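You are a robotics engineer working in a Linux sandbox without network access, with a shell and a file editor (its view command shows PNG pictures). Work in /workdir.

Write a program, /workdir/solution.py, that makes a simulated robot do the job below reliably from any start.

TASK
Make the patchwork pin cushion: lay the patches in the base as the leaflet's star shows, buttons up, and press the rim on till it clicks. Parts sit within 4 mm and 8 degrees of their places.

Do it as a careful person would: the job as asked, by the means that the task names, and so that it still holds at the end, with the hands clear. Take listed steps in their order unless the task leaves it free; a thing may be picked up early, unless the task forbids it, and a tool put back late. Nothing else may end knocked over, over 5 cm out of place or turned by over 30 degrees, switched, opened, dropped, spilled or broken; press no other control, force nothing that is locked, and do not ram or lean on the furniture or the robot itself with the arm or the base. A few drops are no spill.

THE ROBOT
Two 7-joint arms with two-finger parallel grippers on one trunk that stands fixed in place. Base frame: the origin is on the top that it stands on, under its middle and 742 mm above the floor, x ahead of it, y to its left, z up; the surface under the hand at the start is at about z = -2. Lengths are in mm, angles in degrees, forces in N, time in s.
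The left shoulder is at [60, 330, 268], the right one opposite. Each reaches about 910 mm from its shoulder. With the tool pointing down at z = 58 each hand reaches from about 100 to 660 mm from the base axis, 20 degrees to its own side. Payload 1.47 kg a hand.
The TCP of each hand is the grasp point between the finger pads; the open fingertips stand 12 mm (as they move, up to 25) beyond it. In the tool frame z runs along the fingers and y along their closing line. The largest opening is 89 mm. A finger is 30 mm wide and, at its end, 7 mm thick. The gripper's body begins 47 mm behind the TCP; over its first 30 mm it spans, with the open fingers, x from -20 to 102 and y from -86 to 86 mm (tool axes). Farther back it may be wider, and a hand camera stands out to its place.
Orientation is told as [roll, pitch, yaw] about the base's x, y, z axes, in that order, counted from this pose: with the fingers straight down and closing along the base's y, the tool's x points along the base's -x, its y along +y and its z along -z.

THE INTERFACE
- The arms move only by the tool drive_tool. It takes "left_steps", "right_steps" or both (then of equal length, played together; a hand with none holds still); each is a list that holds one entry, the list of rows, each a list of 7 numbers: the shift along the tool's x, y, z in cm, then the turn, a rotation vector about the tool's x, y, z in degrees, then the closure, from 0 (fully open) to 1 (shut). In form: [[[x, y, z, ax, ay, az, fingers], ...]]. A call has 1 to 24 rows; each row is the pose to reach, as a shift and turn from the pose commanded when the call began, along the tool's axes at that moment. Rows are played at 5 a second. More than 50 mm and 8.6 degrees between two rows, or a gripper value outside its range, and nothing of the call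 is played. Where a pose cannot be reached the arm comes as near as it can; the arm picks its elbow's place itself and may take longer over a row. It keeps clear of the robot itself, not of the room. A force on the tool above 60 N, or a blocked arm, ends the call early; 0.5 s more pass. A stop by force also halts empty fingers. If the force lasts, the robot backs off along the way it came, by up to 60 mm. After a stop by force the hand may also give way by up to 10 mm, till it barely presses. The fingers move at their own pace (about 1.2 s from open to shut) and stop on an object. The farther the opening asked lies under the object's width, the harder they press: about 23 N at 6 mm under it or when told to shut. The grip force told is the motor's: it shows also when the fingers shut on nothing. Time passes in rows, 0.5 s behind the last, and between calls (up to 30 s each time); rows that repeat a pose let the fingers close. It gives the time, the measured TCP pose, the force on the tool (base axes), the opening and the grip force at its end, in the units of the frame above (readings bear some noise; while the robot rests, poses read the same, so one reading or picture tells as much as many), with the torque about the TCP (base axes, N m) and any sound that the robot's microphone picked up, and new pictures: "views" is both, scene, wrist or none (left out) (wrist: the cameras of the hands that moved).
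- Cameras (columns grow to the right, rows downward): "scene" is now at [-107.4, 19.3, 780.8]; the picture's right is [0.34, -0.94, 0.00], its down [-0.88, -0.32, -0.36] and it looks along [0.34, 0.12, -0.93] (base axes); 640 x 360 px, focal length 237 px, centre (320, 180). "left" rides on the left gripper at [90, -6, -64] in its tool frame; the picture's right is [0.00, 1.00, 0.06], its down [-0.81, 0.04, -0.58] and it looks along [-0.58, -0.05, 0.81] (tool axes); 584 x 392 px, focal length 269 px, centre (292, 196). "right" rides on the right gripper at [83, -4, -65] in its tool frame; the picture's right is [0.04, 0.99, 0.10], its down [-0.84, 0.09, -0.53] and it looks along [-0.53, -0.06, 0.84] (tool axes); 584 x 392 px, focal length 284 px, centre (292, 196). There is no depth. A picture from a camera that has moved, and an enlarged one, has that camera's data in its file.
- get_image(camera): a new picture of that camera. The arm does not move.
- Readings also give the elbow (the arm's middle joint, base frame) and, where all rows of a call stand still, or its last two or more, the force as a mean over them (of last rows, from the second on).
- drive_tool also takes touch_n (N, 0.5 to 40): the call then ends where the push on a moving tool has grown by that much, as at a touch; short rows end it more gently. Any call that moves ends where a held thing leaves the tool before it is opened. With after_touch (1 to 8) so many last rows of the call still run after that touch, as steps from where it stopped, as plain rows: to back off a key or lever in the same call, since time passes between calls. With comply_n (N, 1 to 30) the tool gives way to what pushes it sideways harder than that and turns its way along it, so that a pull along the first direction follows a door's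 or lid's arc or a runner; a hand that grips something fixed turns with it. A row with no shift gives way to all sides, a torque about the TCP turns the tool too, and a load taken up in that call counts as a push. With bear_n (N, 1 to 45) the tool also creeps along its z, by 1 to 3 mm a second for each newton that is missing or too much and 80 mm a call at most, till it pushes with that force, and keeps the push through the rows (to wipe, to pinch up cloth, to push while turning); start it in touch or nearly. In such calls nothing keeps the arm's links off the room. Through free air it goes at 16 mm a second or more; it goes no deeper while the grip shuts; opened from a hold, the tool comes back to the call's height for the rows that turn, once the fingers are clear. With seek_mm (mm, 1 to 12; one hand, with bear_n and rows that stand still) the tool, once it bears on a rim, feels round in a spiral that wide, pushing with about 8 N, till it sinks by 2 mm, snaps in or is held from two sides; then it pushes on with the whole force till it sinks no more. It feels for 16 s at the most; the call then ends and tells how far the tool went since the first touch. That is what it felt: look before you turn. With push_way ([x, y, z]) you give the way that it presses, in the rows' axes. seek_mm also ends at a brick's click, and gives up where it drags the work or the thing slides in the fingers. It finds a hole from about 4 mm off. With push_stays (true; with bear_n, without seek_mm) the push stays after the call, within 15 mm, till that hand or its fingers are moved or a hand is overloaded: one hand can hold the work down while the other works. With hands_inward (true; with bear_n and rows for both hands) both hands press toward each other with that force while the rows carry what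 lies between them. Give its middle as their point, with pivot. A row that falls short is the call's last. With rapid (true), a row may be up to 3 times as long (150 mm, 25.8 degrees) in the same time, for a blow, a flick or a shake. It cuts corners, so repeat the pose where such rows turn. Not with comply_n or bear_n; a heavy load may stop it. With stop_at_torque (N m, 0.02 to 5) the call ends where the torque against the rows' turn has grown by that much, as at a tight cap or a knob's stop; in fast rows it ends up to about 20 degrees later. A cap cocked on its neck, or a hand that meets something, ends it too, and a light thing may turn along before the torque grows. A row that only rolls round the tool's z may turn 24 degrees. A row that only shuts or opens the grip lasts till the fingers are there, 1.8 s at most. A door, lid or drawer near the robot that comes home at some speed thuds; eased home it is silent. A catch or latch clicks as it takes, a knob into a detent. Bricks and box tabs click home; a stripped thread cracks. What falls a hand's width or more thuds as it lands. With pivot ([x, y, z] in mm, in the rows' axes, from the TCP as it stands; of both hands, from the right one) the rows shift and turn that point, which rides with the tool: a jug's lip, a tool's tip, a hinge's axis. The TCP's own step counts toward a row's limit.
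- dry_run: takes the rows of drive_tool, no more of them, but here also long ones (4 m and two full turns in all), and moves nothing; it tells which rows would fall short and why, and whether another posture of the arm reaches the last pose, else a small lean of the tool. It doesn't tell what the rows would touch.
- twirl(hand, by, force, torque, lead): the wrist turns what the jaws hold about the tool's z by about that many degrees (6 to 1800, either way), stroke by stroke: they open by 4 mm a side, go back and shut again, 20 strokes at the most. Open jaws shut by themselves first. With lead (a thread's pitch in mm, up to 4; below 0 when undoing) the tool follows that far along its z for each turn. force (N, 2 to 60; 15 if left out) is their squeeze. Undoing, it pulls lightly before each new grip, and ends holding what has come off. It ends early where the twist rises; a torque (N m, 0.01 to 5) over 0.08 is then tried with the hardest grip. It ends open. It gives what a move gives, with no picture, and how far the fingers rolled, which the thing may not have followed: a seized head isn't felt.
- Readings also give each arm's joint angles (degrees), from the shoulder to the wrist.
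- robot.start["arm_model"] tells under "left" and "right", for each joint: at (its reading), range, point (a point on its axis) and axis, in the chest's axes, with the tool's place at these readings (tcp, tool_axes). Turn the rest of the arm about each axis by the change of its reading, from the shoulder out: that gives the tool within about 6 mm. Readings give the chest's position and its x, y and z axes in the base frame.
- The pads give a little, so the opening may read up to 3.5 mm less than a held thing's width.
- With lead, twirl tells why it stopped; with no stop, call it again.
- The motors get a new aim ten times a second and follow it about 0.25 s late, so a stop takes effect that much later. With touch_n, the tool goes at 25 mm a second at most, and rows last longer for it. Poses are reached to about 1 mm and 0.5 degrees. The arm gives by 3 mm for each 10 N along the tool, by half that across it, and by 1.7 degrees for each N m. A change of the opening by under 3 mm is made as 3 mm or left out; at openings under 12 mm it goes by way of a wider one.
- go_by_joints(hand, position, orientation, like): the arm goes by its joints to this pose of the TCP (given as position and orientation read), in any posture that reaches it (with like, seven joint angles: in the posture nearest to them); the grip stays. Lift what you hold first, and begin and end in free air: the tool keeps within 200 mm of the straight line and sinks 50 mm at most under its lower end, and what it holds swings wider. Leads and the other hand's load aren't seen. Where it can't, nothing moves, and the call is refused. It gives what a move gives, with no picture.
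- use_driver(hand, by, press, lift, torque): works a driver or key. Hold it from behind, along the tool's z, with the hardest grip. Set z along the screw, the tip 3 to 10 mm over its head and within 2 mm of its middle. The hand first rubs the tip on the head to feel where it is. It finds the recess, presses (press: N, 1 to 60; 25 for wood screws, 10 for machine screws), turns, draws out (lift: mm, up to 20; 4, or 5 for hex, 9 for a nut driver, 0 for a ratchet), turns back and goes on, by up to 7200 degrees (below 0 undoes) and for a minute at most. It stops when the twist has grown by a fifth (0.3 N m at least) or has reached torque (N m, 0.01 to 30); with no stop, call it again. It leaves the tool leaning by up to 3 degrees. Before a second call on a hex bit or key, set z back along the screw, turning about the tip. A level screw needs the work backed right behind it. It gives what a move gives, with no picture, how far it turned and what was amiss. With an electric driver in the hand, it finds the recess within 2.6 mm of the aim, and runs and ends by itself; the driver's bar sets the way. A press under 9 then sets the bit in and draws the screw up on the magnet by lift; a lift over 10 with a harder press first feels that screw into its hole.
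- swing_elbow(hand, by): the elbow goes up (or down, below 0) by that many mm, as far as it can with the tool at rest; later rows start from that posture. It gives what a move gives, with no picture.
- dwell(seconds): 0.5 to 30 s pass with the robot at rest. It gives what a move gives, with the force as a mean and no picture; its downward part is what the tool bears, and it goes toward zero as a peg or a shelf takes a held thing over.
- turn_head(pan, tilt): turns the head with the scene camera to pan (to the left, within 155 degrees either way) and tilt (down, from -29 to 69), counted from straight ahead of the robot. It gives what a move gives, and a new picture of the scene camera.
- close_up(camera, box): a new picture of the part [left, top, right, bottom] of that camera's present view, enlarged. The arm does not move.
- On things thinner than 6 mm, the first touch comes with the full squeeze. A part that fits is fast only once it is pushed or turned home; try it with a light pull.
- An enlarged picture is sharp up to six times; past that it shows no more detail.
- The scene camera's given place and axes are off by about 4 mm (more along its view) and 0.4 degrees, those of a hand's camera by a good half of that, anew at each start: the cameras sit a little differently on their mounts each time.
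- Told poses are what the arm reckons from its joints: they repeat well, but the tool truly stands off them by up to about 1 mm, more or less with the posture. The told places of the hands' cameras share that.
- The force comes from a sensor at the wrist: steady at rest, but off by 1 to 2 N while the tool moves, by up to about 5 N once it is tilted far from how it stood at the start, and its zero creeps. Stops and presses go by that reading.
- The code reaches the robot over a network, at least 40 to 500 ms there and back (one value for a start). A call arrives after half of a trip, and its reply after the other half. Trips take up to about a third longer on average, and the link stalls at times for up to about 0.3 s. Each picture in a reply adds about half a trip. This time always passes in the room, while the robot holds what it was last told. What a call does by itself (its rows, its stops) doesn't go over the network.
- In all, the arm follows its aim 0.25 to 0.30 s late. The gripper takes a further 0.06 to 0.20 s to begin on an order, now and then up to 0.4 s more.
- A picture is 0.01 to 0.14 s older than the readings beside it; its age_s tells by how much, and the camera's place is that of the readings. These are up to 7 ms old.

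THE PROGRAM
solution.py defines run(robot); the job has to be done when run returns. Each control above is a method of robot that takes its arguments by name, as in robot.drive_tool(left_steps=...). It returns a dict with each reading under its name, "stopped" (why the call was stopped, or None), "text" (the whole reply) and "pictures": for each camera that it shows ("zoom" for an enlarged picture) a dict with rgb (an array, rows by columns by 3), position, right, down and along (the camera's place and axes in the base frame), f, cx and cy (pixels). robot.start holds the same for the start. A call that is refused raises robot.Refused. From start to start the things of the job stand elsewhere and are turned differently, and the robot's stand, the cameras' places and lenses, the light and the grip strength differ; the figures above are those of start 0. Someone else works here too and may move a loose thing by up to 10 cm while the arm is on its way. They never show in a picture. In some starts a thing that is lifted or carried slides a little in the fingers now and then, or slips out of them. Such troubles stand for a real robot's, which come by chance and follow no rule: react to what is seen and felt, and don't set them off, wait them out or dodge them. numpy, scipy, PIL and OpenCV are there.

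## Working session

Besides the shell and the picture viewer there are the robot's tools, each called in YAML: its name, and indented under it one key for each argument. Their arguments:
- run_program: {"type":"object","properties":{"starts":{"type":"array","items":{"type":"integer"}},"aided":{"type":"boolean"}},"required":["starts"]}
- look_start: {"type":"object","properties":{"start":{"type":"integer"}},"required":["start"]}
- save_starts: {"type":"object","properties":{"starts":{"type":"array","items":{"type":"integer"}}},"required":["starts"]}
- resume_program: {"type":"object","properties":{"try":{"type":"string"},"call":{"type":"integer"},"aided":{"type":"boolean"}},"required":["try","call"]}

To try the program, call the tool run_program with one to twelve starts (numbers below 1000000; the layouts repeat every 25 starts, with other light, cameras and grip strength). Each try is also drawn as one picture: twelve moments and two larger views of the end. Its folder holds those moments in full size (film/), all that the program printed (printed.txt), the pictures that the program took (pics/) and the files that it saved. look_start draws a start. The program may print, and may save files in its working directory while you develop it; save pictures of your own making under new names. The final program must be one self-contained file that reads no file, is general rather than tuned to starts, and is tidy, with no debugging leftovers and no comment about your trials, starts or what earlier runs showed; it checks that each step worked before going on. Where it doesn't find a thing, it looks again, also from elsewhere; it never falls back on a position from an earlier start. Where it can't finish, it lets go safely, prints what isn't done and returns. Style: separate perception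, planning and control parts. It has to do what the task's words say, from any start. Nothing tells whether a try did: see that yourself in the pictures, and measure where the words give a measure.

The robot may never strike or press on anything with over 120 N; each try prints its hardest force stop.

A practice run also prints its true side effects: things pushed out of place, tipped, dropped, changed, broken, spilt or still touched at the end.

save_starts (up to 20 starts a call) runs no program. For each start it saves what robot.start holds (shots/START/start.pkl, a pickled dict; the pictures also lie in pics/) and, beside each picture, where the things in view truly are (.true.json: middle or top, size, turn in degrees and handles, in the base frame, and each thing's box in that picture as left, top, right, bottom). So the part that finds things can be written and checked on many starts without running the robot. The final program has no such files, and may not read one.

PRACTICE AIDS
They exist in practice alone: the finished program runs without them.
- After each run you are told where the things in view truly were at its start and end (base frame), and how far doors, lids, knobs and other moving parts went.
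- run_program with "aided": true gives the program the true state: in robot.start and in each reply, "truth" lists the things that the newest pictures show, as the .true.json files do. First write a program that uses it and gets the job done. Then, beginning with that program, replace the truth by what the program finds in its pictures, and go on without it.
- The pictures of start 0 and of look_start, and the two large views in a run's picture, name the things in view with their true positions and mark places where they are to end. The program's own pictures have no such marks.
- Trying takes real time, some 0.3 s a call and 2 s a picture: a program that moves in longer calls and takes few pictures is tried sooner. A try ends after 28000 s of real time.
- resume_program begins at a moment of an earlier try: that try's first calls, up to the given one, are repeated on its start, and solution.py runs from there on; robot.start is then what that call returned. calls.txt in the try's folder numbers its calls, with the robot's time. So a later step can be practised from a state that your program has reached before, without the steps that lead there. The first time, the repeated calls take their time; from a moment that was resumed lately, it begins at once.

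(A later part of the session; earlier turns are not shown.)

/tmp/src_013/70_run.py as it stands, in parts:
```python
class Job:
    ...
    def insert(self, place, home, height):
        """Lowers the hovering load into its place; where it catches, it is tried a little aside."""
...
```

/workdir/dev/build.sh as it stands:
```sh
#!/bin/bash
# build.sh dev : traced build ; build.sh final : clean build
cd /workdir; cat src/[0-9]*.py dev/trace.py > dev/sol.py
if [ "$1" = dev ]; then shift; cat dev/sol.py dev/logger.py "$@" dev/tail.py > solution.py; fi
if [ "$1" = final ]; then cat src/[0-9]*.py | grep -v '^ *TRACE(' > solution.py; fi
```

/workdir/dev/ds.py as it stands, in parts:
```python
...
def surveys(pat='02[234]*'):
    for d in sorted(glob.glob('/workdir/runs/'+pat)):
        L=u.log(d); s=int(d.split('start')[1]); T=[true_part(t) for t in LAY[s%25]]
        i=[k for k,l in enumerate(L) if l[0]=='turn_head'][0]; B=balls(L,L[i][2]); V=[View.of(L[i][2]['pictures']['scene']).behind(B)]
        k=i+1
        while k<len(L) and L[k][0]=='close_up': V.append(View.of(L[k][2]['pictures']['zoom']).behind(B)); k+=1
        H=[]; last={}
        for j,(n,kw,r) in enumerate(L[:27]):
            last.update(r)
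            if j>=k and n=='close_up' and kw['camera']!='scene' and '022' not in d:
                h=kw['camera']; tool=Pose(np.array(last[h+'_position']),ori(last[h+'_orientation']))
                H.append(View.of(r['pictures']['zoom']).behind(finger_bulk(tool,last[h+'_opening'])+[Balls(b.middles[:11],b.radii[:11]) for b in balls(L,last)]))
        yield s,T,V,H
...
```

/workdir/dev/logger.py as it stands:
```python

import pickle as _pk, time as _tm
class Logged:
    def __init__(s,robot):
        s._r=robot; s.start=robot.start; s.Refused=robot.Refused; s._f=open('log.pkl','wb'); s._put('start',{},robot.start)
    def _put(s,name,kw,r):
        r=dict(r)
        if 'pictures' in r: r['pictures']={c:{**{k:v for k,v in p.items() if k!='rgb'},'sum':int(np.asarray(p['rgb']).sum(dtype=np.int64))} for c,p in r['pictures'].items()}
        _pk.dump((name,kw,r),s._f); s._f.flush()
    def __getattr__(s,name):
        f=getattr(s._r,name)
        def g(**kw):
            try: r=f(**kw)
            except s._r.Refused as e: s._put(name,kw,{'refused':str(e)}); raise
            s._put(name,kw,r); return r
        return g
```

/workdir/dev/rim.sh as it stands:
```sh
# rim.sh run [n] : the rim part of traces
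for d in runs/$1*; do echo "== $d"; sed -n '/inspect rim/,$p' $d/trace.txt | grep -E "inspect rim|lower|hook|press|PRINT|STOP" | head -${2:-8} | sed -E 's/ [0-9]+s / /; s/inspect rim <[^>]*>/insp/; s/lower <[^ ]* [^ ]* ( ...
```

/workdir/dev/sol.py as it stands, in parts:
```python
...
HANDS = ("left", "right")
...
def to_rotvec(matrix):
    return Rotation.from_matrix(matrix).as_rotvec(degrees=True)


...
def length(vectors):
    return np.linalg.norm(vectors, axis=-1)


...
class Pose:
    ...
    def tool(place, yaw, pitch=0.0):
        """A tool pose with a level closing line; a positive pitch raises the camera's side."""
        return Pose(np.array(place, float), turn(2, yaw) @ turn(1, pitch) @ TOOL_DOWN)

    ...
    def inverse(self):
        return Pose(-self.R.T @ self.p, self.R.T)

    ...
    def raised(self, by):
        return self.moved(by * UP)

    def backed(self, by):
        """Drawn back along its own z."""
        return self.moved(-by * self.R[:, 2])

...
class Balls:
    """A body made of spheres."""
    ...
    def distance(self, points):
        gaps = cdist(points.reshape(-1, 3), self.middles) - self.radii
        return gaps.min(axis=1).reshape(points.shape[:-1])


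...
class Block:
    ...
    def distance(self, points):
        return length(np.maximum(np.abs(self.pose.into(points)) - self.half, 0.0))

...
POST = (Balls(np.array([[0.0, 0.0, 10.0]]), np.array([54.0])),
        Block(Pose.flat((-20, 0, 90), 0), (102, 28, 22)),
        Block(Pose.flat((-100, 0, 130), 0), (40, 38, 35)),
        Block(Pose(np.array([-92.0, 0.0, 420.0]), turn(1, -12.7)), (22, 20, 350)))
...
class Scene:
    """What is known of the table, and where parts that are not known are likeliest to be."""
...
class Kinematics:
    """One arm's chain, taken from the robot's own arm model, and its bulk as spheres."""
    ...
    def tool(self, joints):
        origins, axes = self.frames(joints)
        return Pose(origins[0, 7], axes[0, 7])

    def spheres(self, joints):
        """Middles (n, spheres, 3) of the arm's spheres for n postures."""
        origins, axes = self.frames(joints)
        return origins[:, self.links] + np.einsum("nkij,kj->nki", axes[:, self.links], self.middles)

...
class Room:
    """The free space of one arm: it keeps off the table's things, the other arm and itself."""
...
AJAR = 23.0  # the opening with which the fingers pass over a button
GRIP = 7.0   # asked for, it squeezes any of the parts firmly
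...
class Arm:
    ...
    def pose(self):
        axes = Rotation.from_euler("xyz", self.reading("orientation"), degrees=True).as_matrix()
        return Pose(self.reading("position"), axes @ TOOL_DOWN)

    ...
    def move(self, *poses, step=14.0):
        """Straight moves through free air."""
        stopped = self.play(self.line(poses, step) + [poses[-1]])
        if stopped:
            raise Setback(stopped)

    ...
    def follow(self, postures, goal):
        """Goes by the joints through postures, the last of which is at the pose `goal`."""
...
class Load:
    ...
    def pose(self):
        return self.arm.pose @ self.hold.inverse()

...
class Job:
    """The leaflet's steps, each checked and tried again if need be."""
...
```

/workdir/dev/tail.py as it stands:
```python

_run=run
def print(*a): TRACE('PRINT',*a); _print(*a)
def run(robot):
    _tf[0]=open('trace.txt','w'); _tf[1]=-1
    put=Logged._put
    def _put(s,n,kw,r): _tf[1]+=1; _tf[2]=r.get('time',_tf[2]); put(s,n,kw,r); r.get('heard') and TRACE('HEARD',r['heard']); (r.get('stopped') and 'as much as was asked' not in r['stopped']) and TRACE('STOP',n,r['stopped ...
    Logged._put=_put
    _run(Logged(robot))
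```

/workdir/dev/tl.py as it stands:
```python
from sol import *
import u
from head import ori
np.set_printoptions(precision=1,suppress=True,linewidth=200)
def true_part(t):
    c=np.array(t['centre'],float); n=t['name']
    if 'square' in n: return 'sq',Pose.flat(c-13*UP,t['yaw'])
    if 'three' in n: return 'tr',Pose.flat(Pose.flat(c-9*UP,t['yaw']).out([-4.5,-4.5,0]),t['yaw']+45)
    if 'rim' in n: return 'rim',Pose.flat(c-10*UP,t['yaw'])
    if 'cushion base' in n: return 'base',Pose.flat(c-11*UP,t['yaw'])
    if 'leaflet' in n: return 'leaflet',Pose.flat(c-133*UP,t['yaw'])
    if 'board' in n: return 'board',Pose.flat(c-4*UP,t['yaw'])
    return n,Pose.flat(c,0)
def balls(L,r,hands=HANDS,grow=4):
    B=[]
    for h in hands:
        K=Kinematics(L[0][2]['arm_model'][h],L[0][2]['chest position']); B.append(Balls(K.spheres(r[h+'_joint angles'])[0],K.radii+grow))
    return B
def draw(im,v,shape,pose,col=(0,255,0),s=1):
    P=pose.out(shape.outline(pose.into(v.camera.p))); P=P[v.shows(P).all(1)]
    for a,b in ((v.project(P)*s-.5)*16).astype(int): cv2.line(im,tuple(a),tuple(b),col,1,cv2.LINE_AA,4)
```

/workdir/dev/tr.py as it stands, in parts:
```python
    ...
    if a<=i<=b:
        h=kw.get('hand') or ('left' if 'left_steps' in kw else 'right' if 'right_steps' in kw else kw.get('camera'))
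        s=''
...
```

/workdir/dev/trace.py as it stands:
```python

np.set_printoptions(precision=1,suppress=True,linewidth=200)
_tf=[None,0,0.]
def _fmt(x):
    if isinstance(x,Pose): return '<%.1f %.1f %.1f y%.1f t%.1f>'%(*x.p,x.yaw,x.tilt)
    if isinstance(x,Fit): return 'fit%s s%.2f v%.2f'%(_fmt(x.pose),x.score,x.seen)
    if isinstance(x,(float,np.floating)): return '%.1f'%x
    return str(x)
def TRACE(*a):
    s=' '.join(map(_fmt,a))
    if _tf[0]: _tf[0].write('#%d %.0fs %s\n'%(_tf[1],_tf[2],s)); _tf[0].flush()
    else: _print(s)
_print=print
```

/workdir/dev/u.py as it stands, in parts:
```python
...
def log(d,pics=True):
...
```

```bash
cd /workdir && sed -n 86,96p runs/028_start18/calls.txt | cut -c1-200; cat > dev/ex10.py <<'E'

def run(robot):
    start=dict(robot.start); start['pictures']={h:robot.get_image(camera=h)['pictures'][h] for h in HANDS}
    class R2:
        def __getattr__(s,n): return start if n=='start' else getattr(robot,n)
    job=Job(R2()); w=job.worker; arm=w.arms['right']; K=arm.kinematics; arm.asked=GRIP
    a=arm.joints; print('at',a)
    b=np.array([29.9,26.8,44.7,117.8,-71.1,31.4,82.4])
    def go(q):
        try: arm.follow([q],K.tool(q)); print('ok',q,arm.joints); return True
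        except Setback as e: print('no',q,e); return False
    go(b)
    for s in (0.9,0.8,0.7,0.6,0.5,0.4,0.3,0.2):
        if go(a+s*(b-a)): break
    go(b)
    for t in np.arange(s+0.1,1.01,0.1): go(a+t*(b-a))
E
dev/build.sh dev dev/ex10.py
```

```text
86 150.2 s drive_tool
87 151.3 s drive_tool
88 152.6 s drive_tool
89 155.3 s drive_tool
90 157.2 s go_by_joints
91 158.7 s drive_tool
92 161.9 s go_by_joints
93 163.3 s drive_tool
94 164.6 s drive_tool
95 165.9 s drive_tool
96 167.3 s drive_tool
```

resume_program:
  try: "028_start18"
  call: 90

```text
start 18: the program ran to its end; ended at 167 s after 12 calls; force stops 0; side effects: patch blue3 is still touched; picture: runs/029_start18/film.png
truly, at the start (base frame, mm): square patch middle [459.0, 330.0, 16.0], turned -85.0 degrees; square patch middle [258.0, 500.0, 16.0], turned -95.0 degrees; square patch middle [461.0, 415.0, 16.0], turned -86.0 degrees; square patch middle [15.0, -206.0, 8.0], turned -106.0 degrees; square patch middle [358.0, 498.0, 16.0], turned -94.0 degrees; three-cornered patch middle [252.0, 425.0, 12.0], turned -87.0 degrees; three-cornered patch middle [241.0, 36.0, 12.0], turned -89.0 degrees; three-cornered patch middle [458.0, 502.0, 12.0], turned -94.0 degrees; three-cornered patch middle [352.0, 423.0, 12.0], turned -86.0 degrees; three-cornered patch middle [257.0, 331.0, 12.0], turned 85.0 degrees; three-cornered patch middle [126.0, -178.0, 4.0], turned 21.0 degrees; three-cornered patch middle [363.0, 329.0, 12.0], turned 87.0 degrees; three-cornered patch middle [464.0, 240.0, 12.0], turned 93.0 degrees; cushion rim middle [406.0, -111.0, 13.0], turned -82.0 degrees; weighted cushion base middle [311.0, 179.0, 15.0], turned -91.0 degrees; brown project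 board middle [356.0, 178.0, 0.0], turned -91.0 degrees
truly, at the end (base frame, mm): square patch middle [459.0, 330.0, 16.0], turned -85.0 degrees; square patch middle [261.0, 131.0, 26.0], turned 179.0 degrees; square patch middle [359.0, 129.0, 26.0], turned 179.0 degrees; square patch middle [263.0, 228.0, 84.0], turned 89.0 degrees; square patch middle [360.0, 226.0, 26.0], turned 179.0 degrees; three-cornered patch middle [252.0, 425.0, 12.0], turned -87.0 degrees; three-cornered patch middle [241.0, 36.0, 12.0], turned -89.0 degrees; three-cornered patch middle [458.0, 502.0, 12.0], turned -94.0 degrees; three-cornered patch middle [352.0, 423.0, 12.0], turned -86.0 degrees; three-cornered patch middle [257.0, 331.0, 12.0], turned 85.0 degrees; three-cornered patch middle [126.0, -178.0, 4.0], turned 21.0 degrees; three-cornered patch middle [363.0, 329.0, 12.0], turned 87.0 degrees; three-cornered patch middle [464.0, 240.0, 12.0], turned 93.0 degrees; cushion rim middle [406.0, -111.0, 13.0], turned -82.0 degrees; weighted cushion base middle [311.0, 179.0, 15.0], turned -91.0 degrees; brown project board middle [356.0, 178.0, 0.0], turned -91.0 degrees
at [  32.9  -10.     1.7  157.1 -127.   -31.1   38.4]
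no [ 29.9  26.8  44.7 117.8 -71.1  31.4  82.4] go_by_joints was refused: it found no way there; nothing moved
no [ 30.2  23.1  40.4 121.7 -76.7  25.1  78. ] go_by_joints was refused: it found no way there; nothing moved
no [ 30.5  19.4  36.1 125.7 -82.3  18.9  73.6] go_by_joints was refused: it found no way there; nothing moved
no [ 30.8  15.8  31.8 129.6 -87.9  12.6  69.2] go_by_joints was refused: it found no way there; nothing moved
ok [ 31.1  12.1  27.5 133.5 -93.5   6.4  64.8] [ 31.2  12.2  27.4 133.5 -92.3   6.4  63.4]
ok [ 29.9  26.8  44.7 117.8 -71.1  31.4  82.4] [ 31.2  26.2  43.1 117.9 -69.9  30.7  81.6]
ok [ 30.8  15.8  31.8 129.6 -87.9  12.6  69.2] [ 30.8  15.7  31.7 129.6 -88.9  12.4  70.3]
ok [ 30.5  19.4  36.1 125.7 -82.3  18.9  73.6] [ 33.1  18.8  33.1 125.7 -81.2  17.8  73.1]
ok [ 30.2  23.1  40.4 121.7 -76.7  25.1  78. ] [ 31.4  22.7  39.  121.8 -75.8  24.7  77.2]
ok [ 29.9  26.8  44.7 117.8 -71.1  31.4  82.4] [ 31.3  26.1  43.1 117.9 -69.9  30.8  81.7]
```

```bash
cd /workdir && cat > /tmp/k.py <<'E'
import sys,glob; sys.path.insert(0,'dev')
from tl import *
np.set_printoptions(precision=0)
rows=[]
for d in sorted(glob.glob('runs/02[2-8]*')):
    try: L=u.log(d,False)
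    except Exception: continue
    if 'arm_model' not in L[0][2]: continue
    K={h:Kinematics(L[0][2]['arm_model'][h],L[0][2]['chest position']) for h in HANDS}
    seen=set()
    for i,(n,kw,r) in enumerate(L):
        if n!='drive_tool' or 'refused' in r: continue
        h='left' if 'left_steps' in kw else 'right'
        q=np.array(r[h+'_joint angles']); k=K[h]
        rm=Room(k,Scene(),Balls(np.array([[5000.,0,0]]),np.array([1.]))); S=k.spheres(q)[0]; a,b=rm.pairs
        g=length(S[a]-S[b])-rm.radii[a]-rm.radii[b]; j=g.argmin()
        o=HANDS[1-HANDS.index(h)]; So=K[o].spheres(r[o+'_joint angles'])[0]; go=cdist(S,So)-k.radii[:,None]-K[o].radii
        post=(np.min([x.distance(S) for x in POST],0)-k.radii)[3:].min()
        bad="meet the" in r['text']
        key=(bad,tuple((np.array(r[h+'_position'])//30).astype(int)))
        if (bad or min(g[j],go.min(),post)<32) and key not in seen:
            seen.add(key); rows.append((min(g[j],go.min(),post),d[5:],i,h[0],'BAD' if bad else 'ok',np.array(r[h+'_position']),np.array(r[h+'_orientation']),q,'own %.0f (%d,%d) other %.0f post %.0f'%(g[j],a[j],b[j],go.min(),post)))
for r in sorted(rows,key=lambda r:r[0])[:70]: print(*r[1:])
print([r[1:] for r in rows if r[4]=='BAD'])
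E
python3 /tmp/k.py | cut -c1-400
```

```text
022_start4 92 l ok [182. 359.  44.] [ 0. 30.  6.] [  54.  -54.  -78.  167.  -48.   80. -143.] own 12 (2,33) other 435 post 212
022_start8 156 r ok [  44. -210.  107.] [-0. 30. 21.] [ 148.   23. -101.  160. -144.  -62.   -9.] own 13 (3,34) other 311 post 120
022_start8 155 r BAD [  44. -210.   49.] [-0. 30. 21.] [ 119.   28.  -73.  162. -132.  -54.  -23.] own 16 (2,34) other 325 post 102
022_start8 154 r ok [  46. -209.   54.] [-0. 30. 21.] [ 121.   28.  -74.  161. -134.  -54.  -22.] own 16 (2,34) other 324 post 103
022_start10 88 r ok [   7. -213.   57.] [-0. 30. 56.] [  98.  -31.  -12.  176.   12.   60. -154.] own 16 (2,34) other 262 post 95
028_start22 298 r ok [ 136. -240.   43.] [  0. -12. -68.] [ 75.  -4.  -1. 164. 165. -31. 156.] own 16 (2,31) other 278 post 93
022_start10 266 r ok [ 103. -230.   36.] [-0. 52. 51.] [ -26.   32.   74.  156.  -23.   74. -151.] own 17 (0,37) other 286 post 98
028_start22 296 r ok [ 136. -240.   40.] [ -0. -12. -68.] [ 75.  -4.  -2. 164. 165. -30. 155.] own 17 (2,31) other 278 post 93
022_start8 78 l ok [166. 365.  41.] [   0.  -12. -162.] [  78.  -38.  -78.  167.  133.  -46. -114.] own 18 (0,37) other 466 post 240
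028_start5 276 l ok [136. -77.  59.] [  -0.  -12. -140.] [ 63.   5.  13. 144.  22.  27.  97.] own 146 (9,21) other 146 post 18
028_start22 295 r ok [ 134. -236.   61.] [ -0. -12. -68.] [ 76.  -8.  -2. 163. 167. -35. 153.] own 20 (2,31) other 273 post 89
022_start8 239 l ok [168. 293.  41.] [  0. -12. 147.] [ 116.  -22.  -79.  164.  146.  -38. -143.] own 20 (0,37) other 369 post 204
022_start8 73 l BAD [167. 365.  48.] [   0.  -12. -176.] [  78.  -30.  -75.  166.  140.  -43. -134.] own 21 (0,37) other 466 post 240
028_start17 285 r ok [   0. -229.   34.] [  0. -12. -57.] [-140.  -30.  -83.  165.  138.  -40. -124.] own 23 (0,37) other 293 post 74
028_start24 293 r BAD [ 176. -343.   35.] [ 0. 52. 16.] [102.  77. -78. 152.  48.  98. 119.] own 24 (0,37) other 195 post 44
022_start8 344 l ok [ 123. -209.   52.] [  0. -12. -77.] [  51.   27.   32.  122.  -34.   27. -148.] own 183 (8,21) other 24 post 64
028_start17 298 r ok [220.  59.  51.] [  0. -12.  43.] [-150.  -35. -124.  122.  122.  -43.   82.] own 147 (20,29) other 106 post 24
022_start8 167 r ok [  34. -213.   33.] [  -0.  -12. -129.] [  74.   -1.    8.  163. -167.  -29. -161.] own 25 (0,37) other 247 post 60
022_start10 92 r ok [  23. -190.  107.] [ 0. 30. 56.] [  95.  -35.  -13.  169.    8.   72. -154.] own 25 (3,34) other 249 post 86
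028_start22 299 r ok [ 130. -226.  111.] [  0. -12. -68.] [ 76. -17.  -1. 160. 170. -48. 151.] own 25 (3,31) other 267 post 92
022_start8 345 l ok [ 124. -213.   32.] [  0. -12. -77.] [  53.   30.   30.  120.  -37.   26. -146.] own 190 (8,21) other 25 post 68
022_start4 91 l ok [194. 360.  63.] [ 0. 30.  6.] [  55.  -55.  -75.  164.  -45.   84. -143.] own 25 (3,33) other 436 post 213
022_start8 74 l ok [167. 364. 107.] [   0.  -12. -176.] [  64.  -40.  -57.  163.  147.  -59. -136.] own 26 (4,29) other 448 post 223
022_start4 262 r ok [ 194. -347.  106.] [  0. -12. 100.] [ 48. -40. -53. 162. 155. -49. -80.] own 26 (3,30) other 428 post 207
022_start8 348 l ok [ 120. -198.  102.] [ -0. -12. -77.] [  44.   19.   41.  124.  -26.   31. -154.] own 166 (8,21) other 26 post 65
028_start17 294 r ok [220.  60.  72.] [  0. -12.  42.] [-152.  -34. -120.  120.  125.  -45.   79.] own 143 (20,29) other 108 post 26
022_start4 48 l ok [ 150. -221.   33.] [   0.   -0. -146.] [ 81.  32.  -0. 107.   0.  40. 114.] own 208 (20,29) other 27 post 138
028_start20 263 r ok [ 112. -222.   32.] [ 0. 52. 79.] [ -10.   44.   74.  152.  -38.   85. -148.] own 27 (0,37) other 205 post 41
028_start20 266 r ok [ 130. -135.  102.] [ 0. 52. 79.] [  -3.   43.   80.  135.  -28.   98. -151.] own 66 (6,33) other 131 post 27
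022_start4 49 l ok [ 150. -221.  100.] [   0.   -0. -146.] [ 81.  25.   0. 106.   0.  49. 114.] own 206 (20,29) other 27 post 145
022_start4 45 l ok [ 150. -222.   50.] [   0.   -0. -146.] [ 81.  30.  -0. 107.   0.  43. 114.] own 208 (20,29) other 28 post 140
022_start8 72 l ok [170. 365.  60.] [   0.  -12. -176.] [  75.  -32.  -71.  165.  142.  -47. -135.] own 28 (0,37) other 461 post 236
028_start18 85 r ok [  27. -199.   57.] [ 0. 30. 30.] [  79.   11.  -18.  155. -153.  -44.    7.] own 28 (2,34) other 247 post 90
022_start4 261 r BAD [ 195. -347.   51.] [  0. -12. 100.] [ 59. -31. -70. 164. 150. -36. -80.] own 28 (2,30) other 441 post 218
022_start4 153 r ok [186. 288.  59.] [  0.   0. 150.] [ 79.  42.  -0.  85.   0.  53. 109.] own 204 (20,29) other 29 post 142
022_start4 260 r ok [ 195. -348.   53.] [  0. -12. 100.] [ 59. -31. -69. 164. 150. -36. -80.] own 29 (2,30) other 440 post 217
022_start8 238 l ok [172. 291.  60.] [  0. -12. 147.] [ 109.  -26.  -71.  163.  147.  -44. -144.] own 30 (0,37) other 369 post 212
028_start20 68 l ok [ 111. -150.  100.] [-0. -0.  8.] [ 79.  12.   5. 124.  -2.  43. -86.] own 198 (10,21) other 31 post 73
028_start18 89 r ok [  52. -185.  108.] [-0. 30. 30.] [  79.    4.  -19.  150. -160.  -55.   15.] own 31 (3,34) other 234 post 94
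028_start17 283 r ok [  -2. -226.   52.] [  0. -12. -57.] [-145.  -32.  -77.  163.  140.  -45. -126.] own 31 (0,37) other 298 post 70
028_start17 174 r ok [180. 367.  41.] [  0. -12. 150.] [ 75.  59.   3.  59.  10.  59. 101.] own 201 (20,29) other 31 post 134
028_start17 111 l ok [  33. -152.   52.] [  -0.  -12. -149.] [ 86.  16.   5. 131.  19.  28. 105.] own 183 (10,21) other 36 post 31
022_start11 195 r ok [ 192. -258.   44.] [ 0. 30. 72.] [ 18. -20.  31. 170.  -4.  54. 156.] own 31 (2,33) other 337 post 166
028_start5 84 l ok [ 110. -215.   41.] [   0.  -12. -135.] [ 74.  27.   8. 117.  12.  29. 116.] own 209 (20,29) other 31 post 103
[('022_start4', 261, 'r', 'BAD', array([ 195., -347.,   51.]), array([  0., -12., 100.]), array([ 59., -31., -70., 164., 150., -36., -80.]), 'own 28 (2,30) other 441 post 218'), ('022_start8', 73, 'l', 'BAD', array([167., 365.,  48.]), array([   0.,  -12., -176.]), array([  78.,  -30.,  -75.,  166.,  140.,  -43., -134.]), 'own 21 (0,37) other 466 post 240'), ('022_start8', 155, 'r', 'BAD', array([
```

```bash
cd /workdir && cat > dev/ex10.py <<'E'

def run(robot):
    start=dict(robot.start); start['pictures']={h:robot.get_image(camera=h)['pictures'][h] for h in HANDS}
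    class R2:
        def __getattr__(s,n): return start if n=='start' else getattr(robot,n)
    job=Job(R2()); w=job.worker; arm=w.arms['right']; K=arm.kinematics; arm.asked=AJAR
    print(arm.joints, arm.pose.p)
    def dry(p):
        s=arm.aim.inverse()@p
        r=robot.dry_run(right_steps=[[[*(s.p/10),*to_rotvec(s.R),0.7]]]); print({k:v for k,v in r.items() if k in('text','stopped')}, list(r))
    dry(arm.aim.raised(14)); dry(arm.aim.backed(14)); dry(arm.aim.backed(100))
    for f in (lambda:arm.move(arm.aim.raised(50)), lambda:arm.move(arm.aim.backed(100))):
        try: f(); print('ok',arm.joints,arm.pose.p)
        except Setback as e: print(e,arm.joints,arm.pose.p)
E
dev/build.sh dev dev/ex10.py; bash dev/rim.sh 028 50 | cut -c1-1500
```

```text
== runs/028_start14
#296 insp fit<353.1 79.3 3.2 y38.8 t0.7> s0.80 v0.47|#305 low 3.2 [0.2 1.1 1.5]|#310 hook 6.0 [0. 1.5 0.9]|#313 low 5.5 [1.2 1.2 0. ]|#318 low 4.3 [0.4 0.8 0.2]|#323 hook 6.0 [-0.8 2.7 -0.4]|#326 low 8.4 [0. 2.5 0.2]|#331 low 2.9 [0.5 0.9 0.3]|#336 hook 6.0 [-0.3 2.2 0.3]|#339 low 5.2 [0.2 2.2 1.3]|#344 low 4.4 [0.7 0.8 0.1]|#349 hook 6.0 [ 0.4 2.2 -0.7]|#352 low 6.1 [1.1 1.3 0.6]|#357 low 2.5 [0.7 0.8 0.6]|#362 hook 6.0 [-0.6 2.9 0.5]|#365 low 5.4 [0. 3. 1.2]|#366 PRINT Setback: the rim does not go over the wall|#371 low 5.0 [0.3 1.2 1.6]|#378 insp fit<361.5 85.0 2.7 y38.6 t0.2> s0.79 v0.70|#387 low -0.9 [0.2 0.5 3.4]|#392 hook 6.0 [-5.3 2.3 1.8]|#395 low 6.6 [-1.8 0.9 1.3]|#400 low -0.5 [0.6 0.6 3.4]|#405 hook 6.0 [-4.2 1.8 1.5]|#408 low 6.3 [-1.4 0.5 0.3]|#413 low -0.6 [-0.8 0.7 4.1]|#418 hook 6.0 [-3.7 1.7 1.3]|#421 low 7.6 [0.3 0.5 0.5]|#426 low -0.5 [-0.3 0.2 4.2]|#431 hook 6.0 [-4.1 2.1 1.9]|#434 low 7.3 [-1.8 1.6 1.8]|#439 low -0.5 [0.1 0.8 3.8]|#444 hook 6.0 [-4.3 3.6 1.8]|#447 low 6.3 [-2.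 1.2 1.4]|#448 PRINT Setback: the rim does not go over the wall|#453 low 0.4 [1.4 0.4 0.8]|#460 insp fit<362.8 85.1 2.7 y38.2 t0.3> s0.79 v0.61|#469 low -0.1 [0.1 1.4 4.2]|#474 hook 6.0 [0.9 0.7 0.8]|#477 low 2.6 [1.2 0.6 1.7]|#484 press touch left 45.0 7.6|#484 press 28.0 7.6 [0.8 0.7 2.1] False|#486 PRINT Setback: the rim does not sit on the base|#490 insp fit<565.8 -138.5 19.4 y-168.7 t4.5> s0.75 v0.54|#499 low 0.9 [1.1 0.7 1.4]|#504 hook 6.0 [-0.7 3. 0.6]|#507 low 5.8 [0.1 2.5 
== runs/028_start16
#321 insp fit<466.4 316.9 3.4 y81.2 t0.5> s0.75 v0.63|#330 low -1.7 [0.1 0.2 3.2]|#335 hook 6.0 [-4.7 3.5 1.3]|#338 low 5.4 [-3.1 1.2 1.3]|#343 low -1.4 [-0.3 0.2 1.3]|#348 hook 6.0 [-5.3 3.9 2. ]|#351 low 6.5 [-0.3 0.7 0. ]|#356 low -2.4 [-0.2 -0.3 0.9]|#361 hook 6.0 [-5.5 3. 0. ]|#364 low 5.2 [ 0.1 0.3 -0.3]|#369 low -1.4 [ 0.7 -0.3 1.8]|#374 hook 6.0 [-5. 4.5 0.7]|#377 low 6.7 [-0.6 2.1 0.2]|#382 low -1.3 [-0.8 0. 2.4]|#387 hook 6.0 [-2.5 1.6 0. ]|#390 low 6.0 [-2.5 2.2 0.3]|#391 PRINT Setback: the rim does not go over the wall|#395 low -0.3 [ 0. -0.3 -0.1]|#402 insp fit<467.1 316.8 3.5 y81.6 t0.5> s0.74 v0.66|#411 low -2.3 [-0.1 0.1 1.7]|#416 hook 6.0 [-4.6 4.5 1.2]|#419 low 5.3 [-0.4 1.7 -1. ]|#424 low -2.3 [-1.4 1.1 2.8]|#429 hook 6.0 [-4.9 2.7 0.6]|#432 low 6.4 [-2.7 2.2 0.6]|#437 low -1.1 [ 1. -1. 2.5]|#442 hook 6.0 [-3.1 3.1 0.7]|#445 low 5.7 [-2.5 2.3 1.1]|#450 low -1.5 [ 0.2 -0.1 1. ]|#455 hook 6.0 [-3.4 2.2 -0.6]|#458 low 6.0 [-2.6 2.1 1.1]|#463 low -2.4 [ 0.1 -0.1 2.1]|#468 hook 6.0 [-4.5 4.4 1.5]|#471 low 5.7 [-2.5 2. 1. ]|#472 PRINT Setback: the rim does not go over the wall|#476 low 0.0 [-0.3 0. 1. ]|#483 insp fit<467.8 317.5 3.5 y81.1 t0.5> s0.74 v0.66|#492 low -1.5 [0. 0. 2.8]|#497 hook 6.0 [-5.7 3.8 1.6]|#500 low 6.4 [-2.4 2.1 0. ]|#505 low -1.9 [0.6 0.1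 1.8]|#510 hook 6.0 [-4.6 4.4 1.3]|#513 low 6.3 [-0.3 0.3 -0.2]|#518 low -1.5 [-0.4 0.1 2.1]|#523 hook 6.0 [-4.2 4.5 1.2]|#526 low 6.6 [-2.2 1.8 0.8]|#531 low -2.1 [-0.5 0. 2.1]|#536 hook 6.0 [-4.1 2.9 0.5]|
== runs/028_start17
#346 insp fit<310.1 -216.8 -1.9 y83.0 t0.1> s0.77 v0.67|#355 low -0.8 [-1.1 -1.6 4.4]|#360 hook 6.0 [ 2.2 2.6 -1.2]|#363 low 2.0 [ 0.8 0.6 -1.2]|#370 press touch right 135.0 0.9|#371 press 28.0 -1.2 [-5. -7.2 27.6] False|#372 STOP drive_tool stopped in row 4 (right hand): the held thing left the tool; the comm|#376 press touch right 315.0 1.7|#377 press 28.0 -0.6 [-5.1 -8.2 28.4] False|#378 STOP drive_tool stopped in row 5 (right hand): the held thing left the tool; the comm|#382 press touch right 45.0 1.3|#383 press 42.0 -2.3 [ -0.7 -13. 41.6] False|#384 STOP drive_tool stopped in row 4 (right hand): the held thing left the tool; the comm|#392 PRINT The pin cushion is made.|
== runs/028_start18

== runs/028_start19
#342 insp fit<531.9 -412.1 6.2 y81.6 t2.0> s0.49 v0.67|#351 low 0.6 [0.3 0.1 0.7]|#356 hook 6.0 [ 1.9 3.6 -0.4]|#359 low 2.8 [3.2 1.4 0.2]|#370 press touch left 135.0 3.0|#371 press 28.0 1.7 [-5.6 10. 28.9] False|#376 press touch left 315.0 2.8|#377 press 28.0 1.5 [-6.8 9.9 28.7] False|#382 press touch left 45.0 2.9|#383 press 42.0 1.1 [-7.3 12.2 41.5] False|#388 press touch left 225.0 2.8|#389 press 42.0 0.9 [-5.6 14.6 41.6] False|#394 press touch left 135.0 3.2|#395 press 45.0 1.2 [-9.8 16.8 44.8] False|#400 press touch left 315.0 2.8|#401 press 45.0 0.8 [-11.9 16.2 44.2] False|#403 PRINT Setback: the rim does not click|#407 press touch left 135.0 3.1|#408 press 28.0 1.5 [-6.3 11.1 27.7] False|#413 press touch left 315.0 2.6|#414 press 28.0 1.3 [-7. 10.6 28.8] False|#419 press touch left 45.0 2.9|#420 press 42.0 1.0 [-7.5 12.7 41.4]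 False|#425 press touch left 225.0 3.0|#426 press 42.0 1.1 [-5.9 14.8 41.4] False|#431 press touch left 135.0 3.1|#432 press 45.0 1.3 [-10. 16. 44.6] False|#437 press touch left 315.0 2.6|#438 press 45.0 0.9 [-11.8 15.2 45.1] False|#440 PRINT Setback: the rim does not click|#444 press touch left 135.0 3.2|#445 press 28.0 1.5 [-5. 9.2 28.4] False|#450 press touch left 315.0 2.6|#451 press 28.0 1.5 [-6.8 8.2 27.8] False|#456 press touch left 45.0 3.1|#457 press 42.0 1.0 [-7.6 13.2 41.6] False|#462 press touch left 225.0 4.1|#463 press 42.0 1.5 [-5.4 14.6 40.9] False|#468 press touch left 135.0 2.9|#469 press 45.0 1.0 [-10.4 16.6 45.6] False|#474 pr
== runs/028_start20
#328 insp fit<482.3 -165.0 -2.2 y30.5 t0.2> s0.78 v0.59|#337 low -1.3 [0.8 0.2 3. ]|#342 hook 6.0 [ 2.5 4.8 -1.7]|#345 low 3.4 [ 2.2 3.4 -1.9]|#352 press touch right 45.0 0.5|#353 press 28.0 -1.7 [-5.9 -9.1 28.6] False|#354 STOP drive_tool stopped in row 5 (right hand): the held thing left the tool; the comm|#358 press touch right 225.0 0.4|#359 press 28.0 -0.3 [-6.5 -9.7 28.3] True|#366 PRINT The pin cushion is made.|
== runs/028_start21
#313 insp fit<447.4 -189.5 0.9 y6.2 t0.2> s0.68 v0.76|#322 low -1.6 [ 0.2 -0.9 1.2]|#327 hook 6.0 [ 1.8 3.7 -1. ]|#330 low 4.8 [ 1.4 2.8 -2.2]|#337 press touch right 45.0 1.2|#338 press 28.0 -0.1 [ -4.7 -10.4 25.1] False|#343 press touch right 225.0 0.0|#344 press 28.0 0.0 [ -4.8 -13. 29.1] True|#351 PRINT The pin cushion is made.|
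== runs/028_start22
#349 insp fit<429.0 -243.3 -14.5 y29.6 t3.8> s0.51 v0.71|#352 PRINT Setback: the fingers did not come down on the rim as they should|#355 insp fit<428.7 -240.3 -14.7 y29.5 t4.7> s0.55 v0.72|#358 PRINT Setback: the fingers did not come down on the rim as they should|#361 insp fit<428.2 -241.1 -14.7 y29.6 t4.6> s0.56 v0.75|#364 PRINT Setback: the fingers did not come down on the rim as they should|#367 insp fit<428.0 -240.5 -14.8 y29.6 t4.5> s0.56 v0.72|#370 PRINT Setback: the fingers did not come down on the rim as they should|#373 insp fit<428.4 -240.8 -15.5 y29.7 t4.5> s0.57 v0.74|#376 PRINT Setback: the fingers did not come down on the rim as they should|#379 insp fit<428.1 -240.8 -14.5 y29.6 t4.6> s0.57 v0.74|#382 PRINT Setback: the fingers did not come down on the rim as they should|#385 insp fit<428.1 -241.0 -15.4 y29.6 t4.5> s0.56 v0.74|#388 PRINT Setback: the fingers did not come down on the rim as they should|#391 insp fit<427.9 -241.1 -15.0 y29.6 t4.6> s0.56 v0.74|#394 PRINT Setback: the fingers did not come down on the rim as they should|#397 insp fit<428.4 -240.8 -14.4 y29.6 t4.6> s0.56 v0.72|#400 PRINT Setback: the fingers did not come down on the rim as they should|#403 insp fit<428.0 -240.5 -14.9 y29.6 t4.6> s0.56 v0.75|#406 PRINT Setback: the fingers did not come down on the rim as they should|#409 PRINT Not done: the rim has not clicked; parts not laid: 1 x rim.|
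== runs/028_start23
#297 insp fit<417.4 -176.1 -2.6 y3.5 t0.2> s0.73 v0.66|#306 low -1.7 [-1.1 0.5 2.3]|#311 hook 6.0 [ 2.9 3.7 -0.7]|#314 low 4.8 [1.2 2.6 0.4]|#324 press touch right 135.0 1.5|#325 press 28.0 -0.2 [-6.3 -9.4 27.6] False|#330 press touch right 315.0 0.3|#331 press 28.0 -0.5 [ -8.8 -11.3 27.7] True|#338 PRINT The pin cushion is made.|
== runs/028_start24

== runs/028_start5
#345 insp fit<429.1 -138.8 6.7 y65.1 t0.7> s0.68 v0.68|#354 low 0.9 [ 0.1 -0.8 0.5]|#359 hook 6.0 [ 3. 2.6 -0.4]|#362 low 3.6 [ 1.8 -0.6 -0.7]|#372 press touch right 135.0 1.5|#373 press 28.0 -0.2 [-5.5 -9.5 28. ] False|#378 press touch right 315.0 0.3|#379 press 28.0 -0.5 [ -7.1 -10.9 27.9] True|#386 PRINT The pin cushion is made.|
== runs/028_start7
#297 insp fit<499.1 385.2 -14.2 y88.0 t1.3> s0.38 v0.75|#297 PRINT Setback: the rim is not where it was seen|#302 insp fit<477.7 370.4 4.3 y87.1 t2.5> s0.75 v0.72|#311 low -1.9 [-0.1 -0.1 2. ]|#316 hook 6.0 [-4.5 4.4 0.8]|#319 low 6.3 [-0.5 0.1 -0.3]|#324 low -1.9 [-0.4 -0.3 0.9]|#329 hook 6.0 [-2.7 4.5 1.8]|#332 low 5.2 [-2.5 2.4 0.5]|#337 low -1.8 [-0.2 0.1 2. ]|#342 hook 6.0 [-3.5 4.2 1. ]|#345 low 6.4 [-0.1 0.6 -0.2]|#350 low -1.6 [-0.1 -0.1 2.2]|#355 hook 6.0 [-6.3 4.8 2.3]|#358 low 6.4 [-0.4 0.1 0. ]|#363 low -2.0 [-0.4 -0.3 0.2]|#368 hook 6.0 [-4.2 5. 1.3]|#371 STOP drive_tool stopped in row 3 (left hand): the force on the tool passed its limit |#371 low 9.3 [-1.2 -0.6 3.7]|#372 PRINT Setback: the rim does not go over the wall|#376 low 0.8 [-0.3 -0.2 -0.1]|#383 insp fit<477.5 368.1 4.3 y87.1 t2.6> s0.74 v0.74|#392 low -2.3 [-0.2 -0.5 0.9]|#397 hook 6.0 [-5.1 4.6 1.7]|#400 low 5.1 [-0.6 0. -0.3]|#405 low -1.9 [-0.5 -0.4 1.4]|#410 hook 6.0 [-5. 4.4 1.2]|#413 low 6.3 [-3.3 2.5 -0.1]|#418 low -2.8 [-0.3 -0.7 1.1]|#423 hook 6.0 [-4.8 4.4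 0.8]|#426 low 4.2 [-2.7 1.9 -0.9]|#433 press touch left 135.0 -0.2|#434 press 28.0 -1.4 [-8.8 5.1 26.7] False|#439 press touch left 315.0 -0.5|#440 press 28.0 -1.9 [-12. 4.7 27.8] False|#445 press touch left 45.0 -0.0|#446 press 42.0 -1.8 [-16.7 9.3 40.9] False|#451 press touch left 225.0 -1.7|#452 press 42.0 -2.8 [-18.9 12.8 41.8] True|#459 PRINT The pin cushion is made.|
```

resume_program:
  try: "028_start24"
  call: 293

```text
start 24: the program ran to its end; ended at 540 s after 7 calls; force stops 0; side effects: none; picture: runs/030_start24/film.png
truly, at the start (base frame, mm): square patch middle [418.0, 265.0, 11.0], turned -74.0 degrees; square patch middle [187.0, 392.0, 11.0], turned -84.0 degrees; square patch middle [403.0, 349.0, 11.0], turned -75.0 degrees; square patch middle [219.0, -169.0, 5.0], turned -7.0 degrees; square patch middle [286.0, 409.0, 11.0], turned -83.0 degrees; three-cornered patch middle [197.0, 318.0, 7.0], turned -76.0 degrees; three-cornered patch middle [188.0, -8.0, -1.0], turned -32.0 degrees; three-cornered patch middle [382.0, 433.0, 7.0], turned -83.0 degrees; three-cornered patch middle [295.0, 335.0, 7.0], turned -75.0 degrees; three-cornered patch middle [219.0, 226.0, 7.0], turned 96.0 degrees; three-cornered patch middle [163.0, -344.0, -1.0], turned -119.0 degrees; three-cornered patch middle [324.0, 245.0, 7.0], turned 98.0 degrees; cushion rim middle [499.0, -211.0, 7.0], turned -52.0 degrees; weighted cushion base middle [303.0, 87.0, 9.0], turned -80.0 degrees; brown project board middle [347.0, 95.0, -6.0], turned -80.0 degrees; pin cushion leaflet middle [593.0, 225.0, 123.0], turned -79.0 degrees
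truly, at the end (base frame, mm): square patch middle [418.0, 265.0, 11.0], turned -74.0 degrees; square patch middle [247.0, 125.0, 21.0], turned 7.0 degrees; square patch middle [359.0, 48.0, 21.0], turned -80.0 degrees; square patch middle [264.0, 31.0, 21.0], turned 100.0 degrees; square patch middle [342.0, 144.0, 21.0], turned -80.0 degrees; three-cornered patch middle [288.0, 124.0, 17.0], turned 7.0 degrees; three-cornered patch middle [317.0, 51.0, 17.0], turned -170.0 degrees; three-cornered patch middle [266.0, 73.0, 17.0], turned 99.0 degrees; three-cornered patch middle [338.0, 101.0, 17.0], turned -82.0 degrees; three-cornered patch middle [300.0, 142.0, 17.0], turned -169.0 degrees; three-cornered patch middle [163.0, -344.0, -1.0], turned -119.0 degrees; three-cornered patch middle [357.0, 89.0, 17.0], turned 100.0 degrees; cushion rim middle [499.0, -211.0, 7.0], turned -52.0 degrees; weighted cushion base middle [303.0, 87.0, 9.0], turned -80.0 degrees; brown project board middle [347.0, 95.0, -6.0], turned -80.0 degrees
[102.   77.2 -77.9 151.5  48.3  98.1 118.9] [ 175.7 -343.1   35.7]
{'stopped': None, 'text': "right hand would fall short: row 1 (row 1: the arm would meet the robot's body; short by 14.0 mm and 0.0 degrees; no clear posture reaches the last pose from here; it does with the tool turned by [3.0, 12.0, -8.0] degrees about the base axes)"} ['stopped', 'text', 'right hand would fall short', 'pictures']
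{'stopped': None, 'text': 'every row is in reach'} ['stopped', 'text', 'every row is in reach', 'pictures']
{'stopped': None, 'text': 'every row is in reach'} ['stopped', 'text', 'every row is in reach', 'pictures']
the right arm fell short [102.   77.2 -77.9 151.5  48.3  98.1 118.9] [ 175.8 -343.2   35.7]
ok [ 93.4  75.7 -87.7 136.4  37.5 106.5 120.1] [ 251.8 -321.1   97. ]
```

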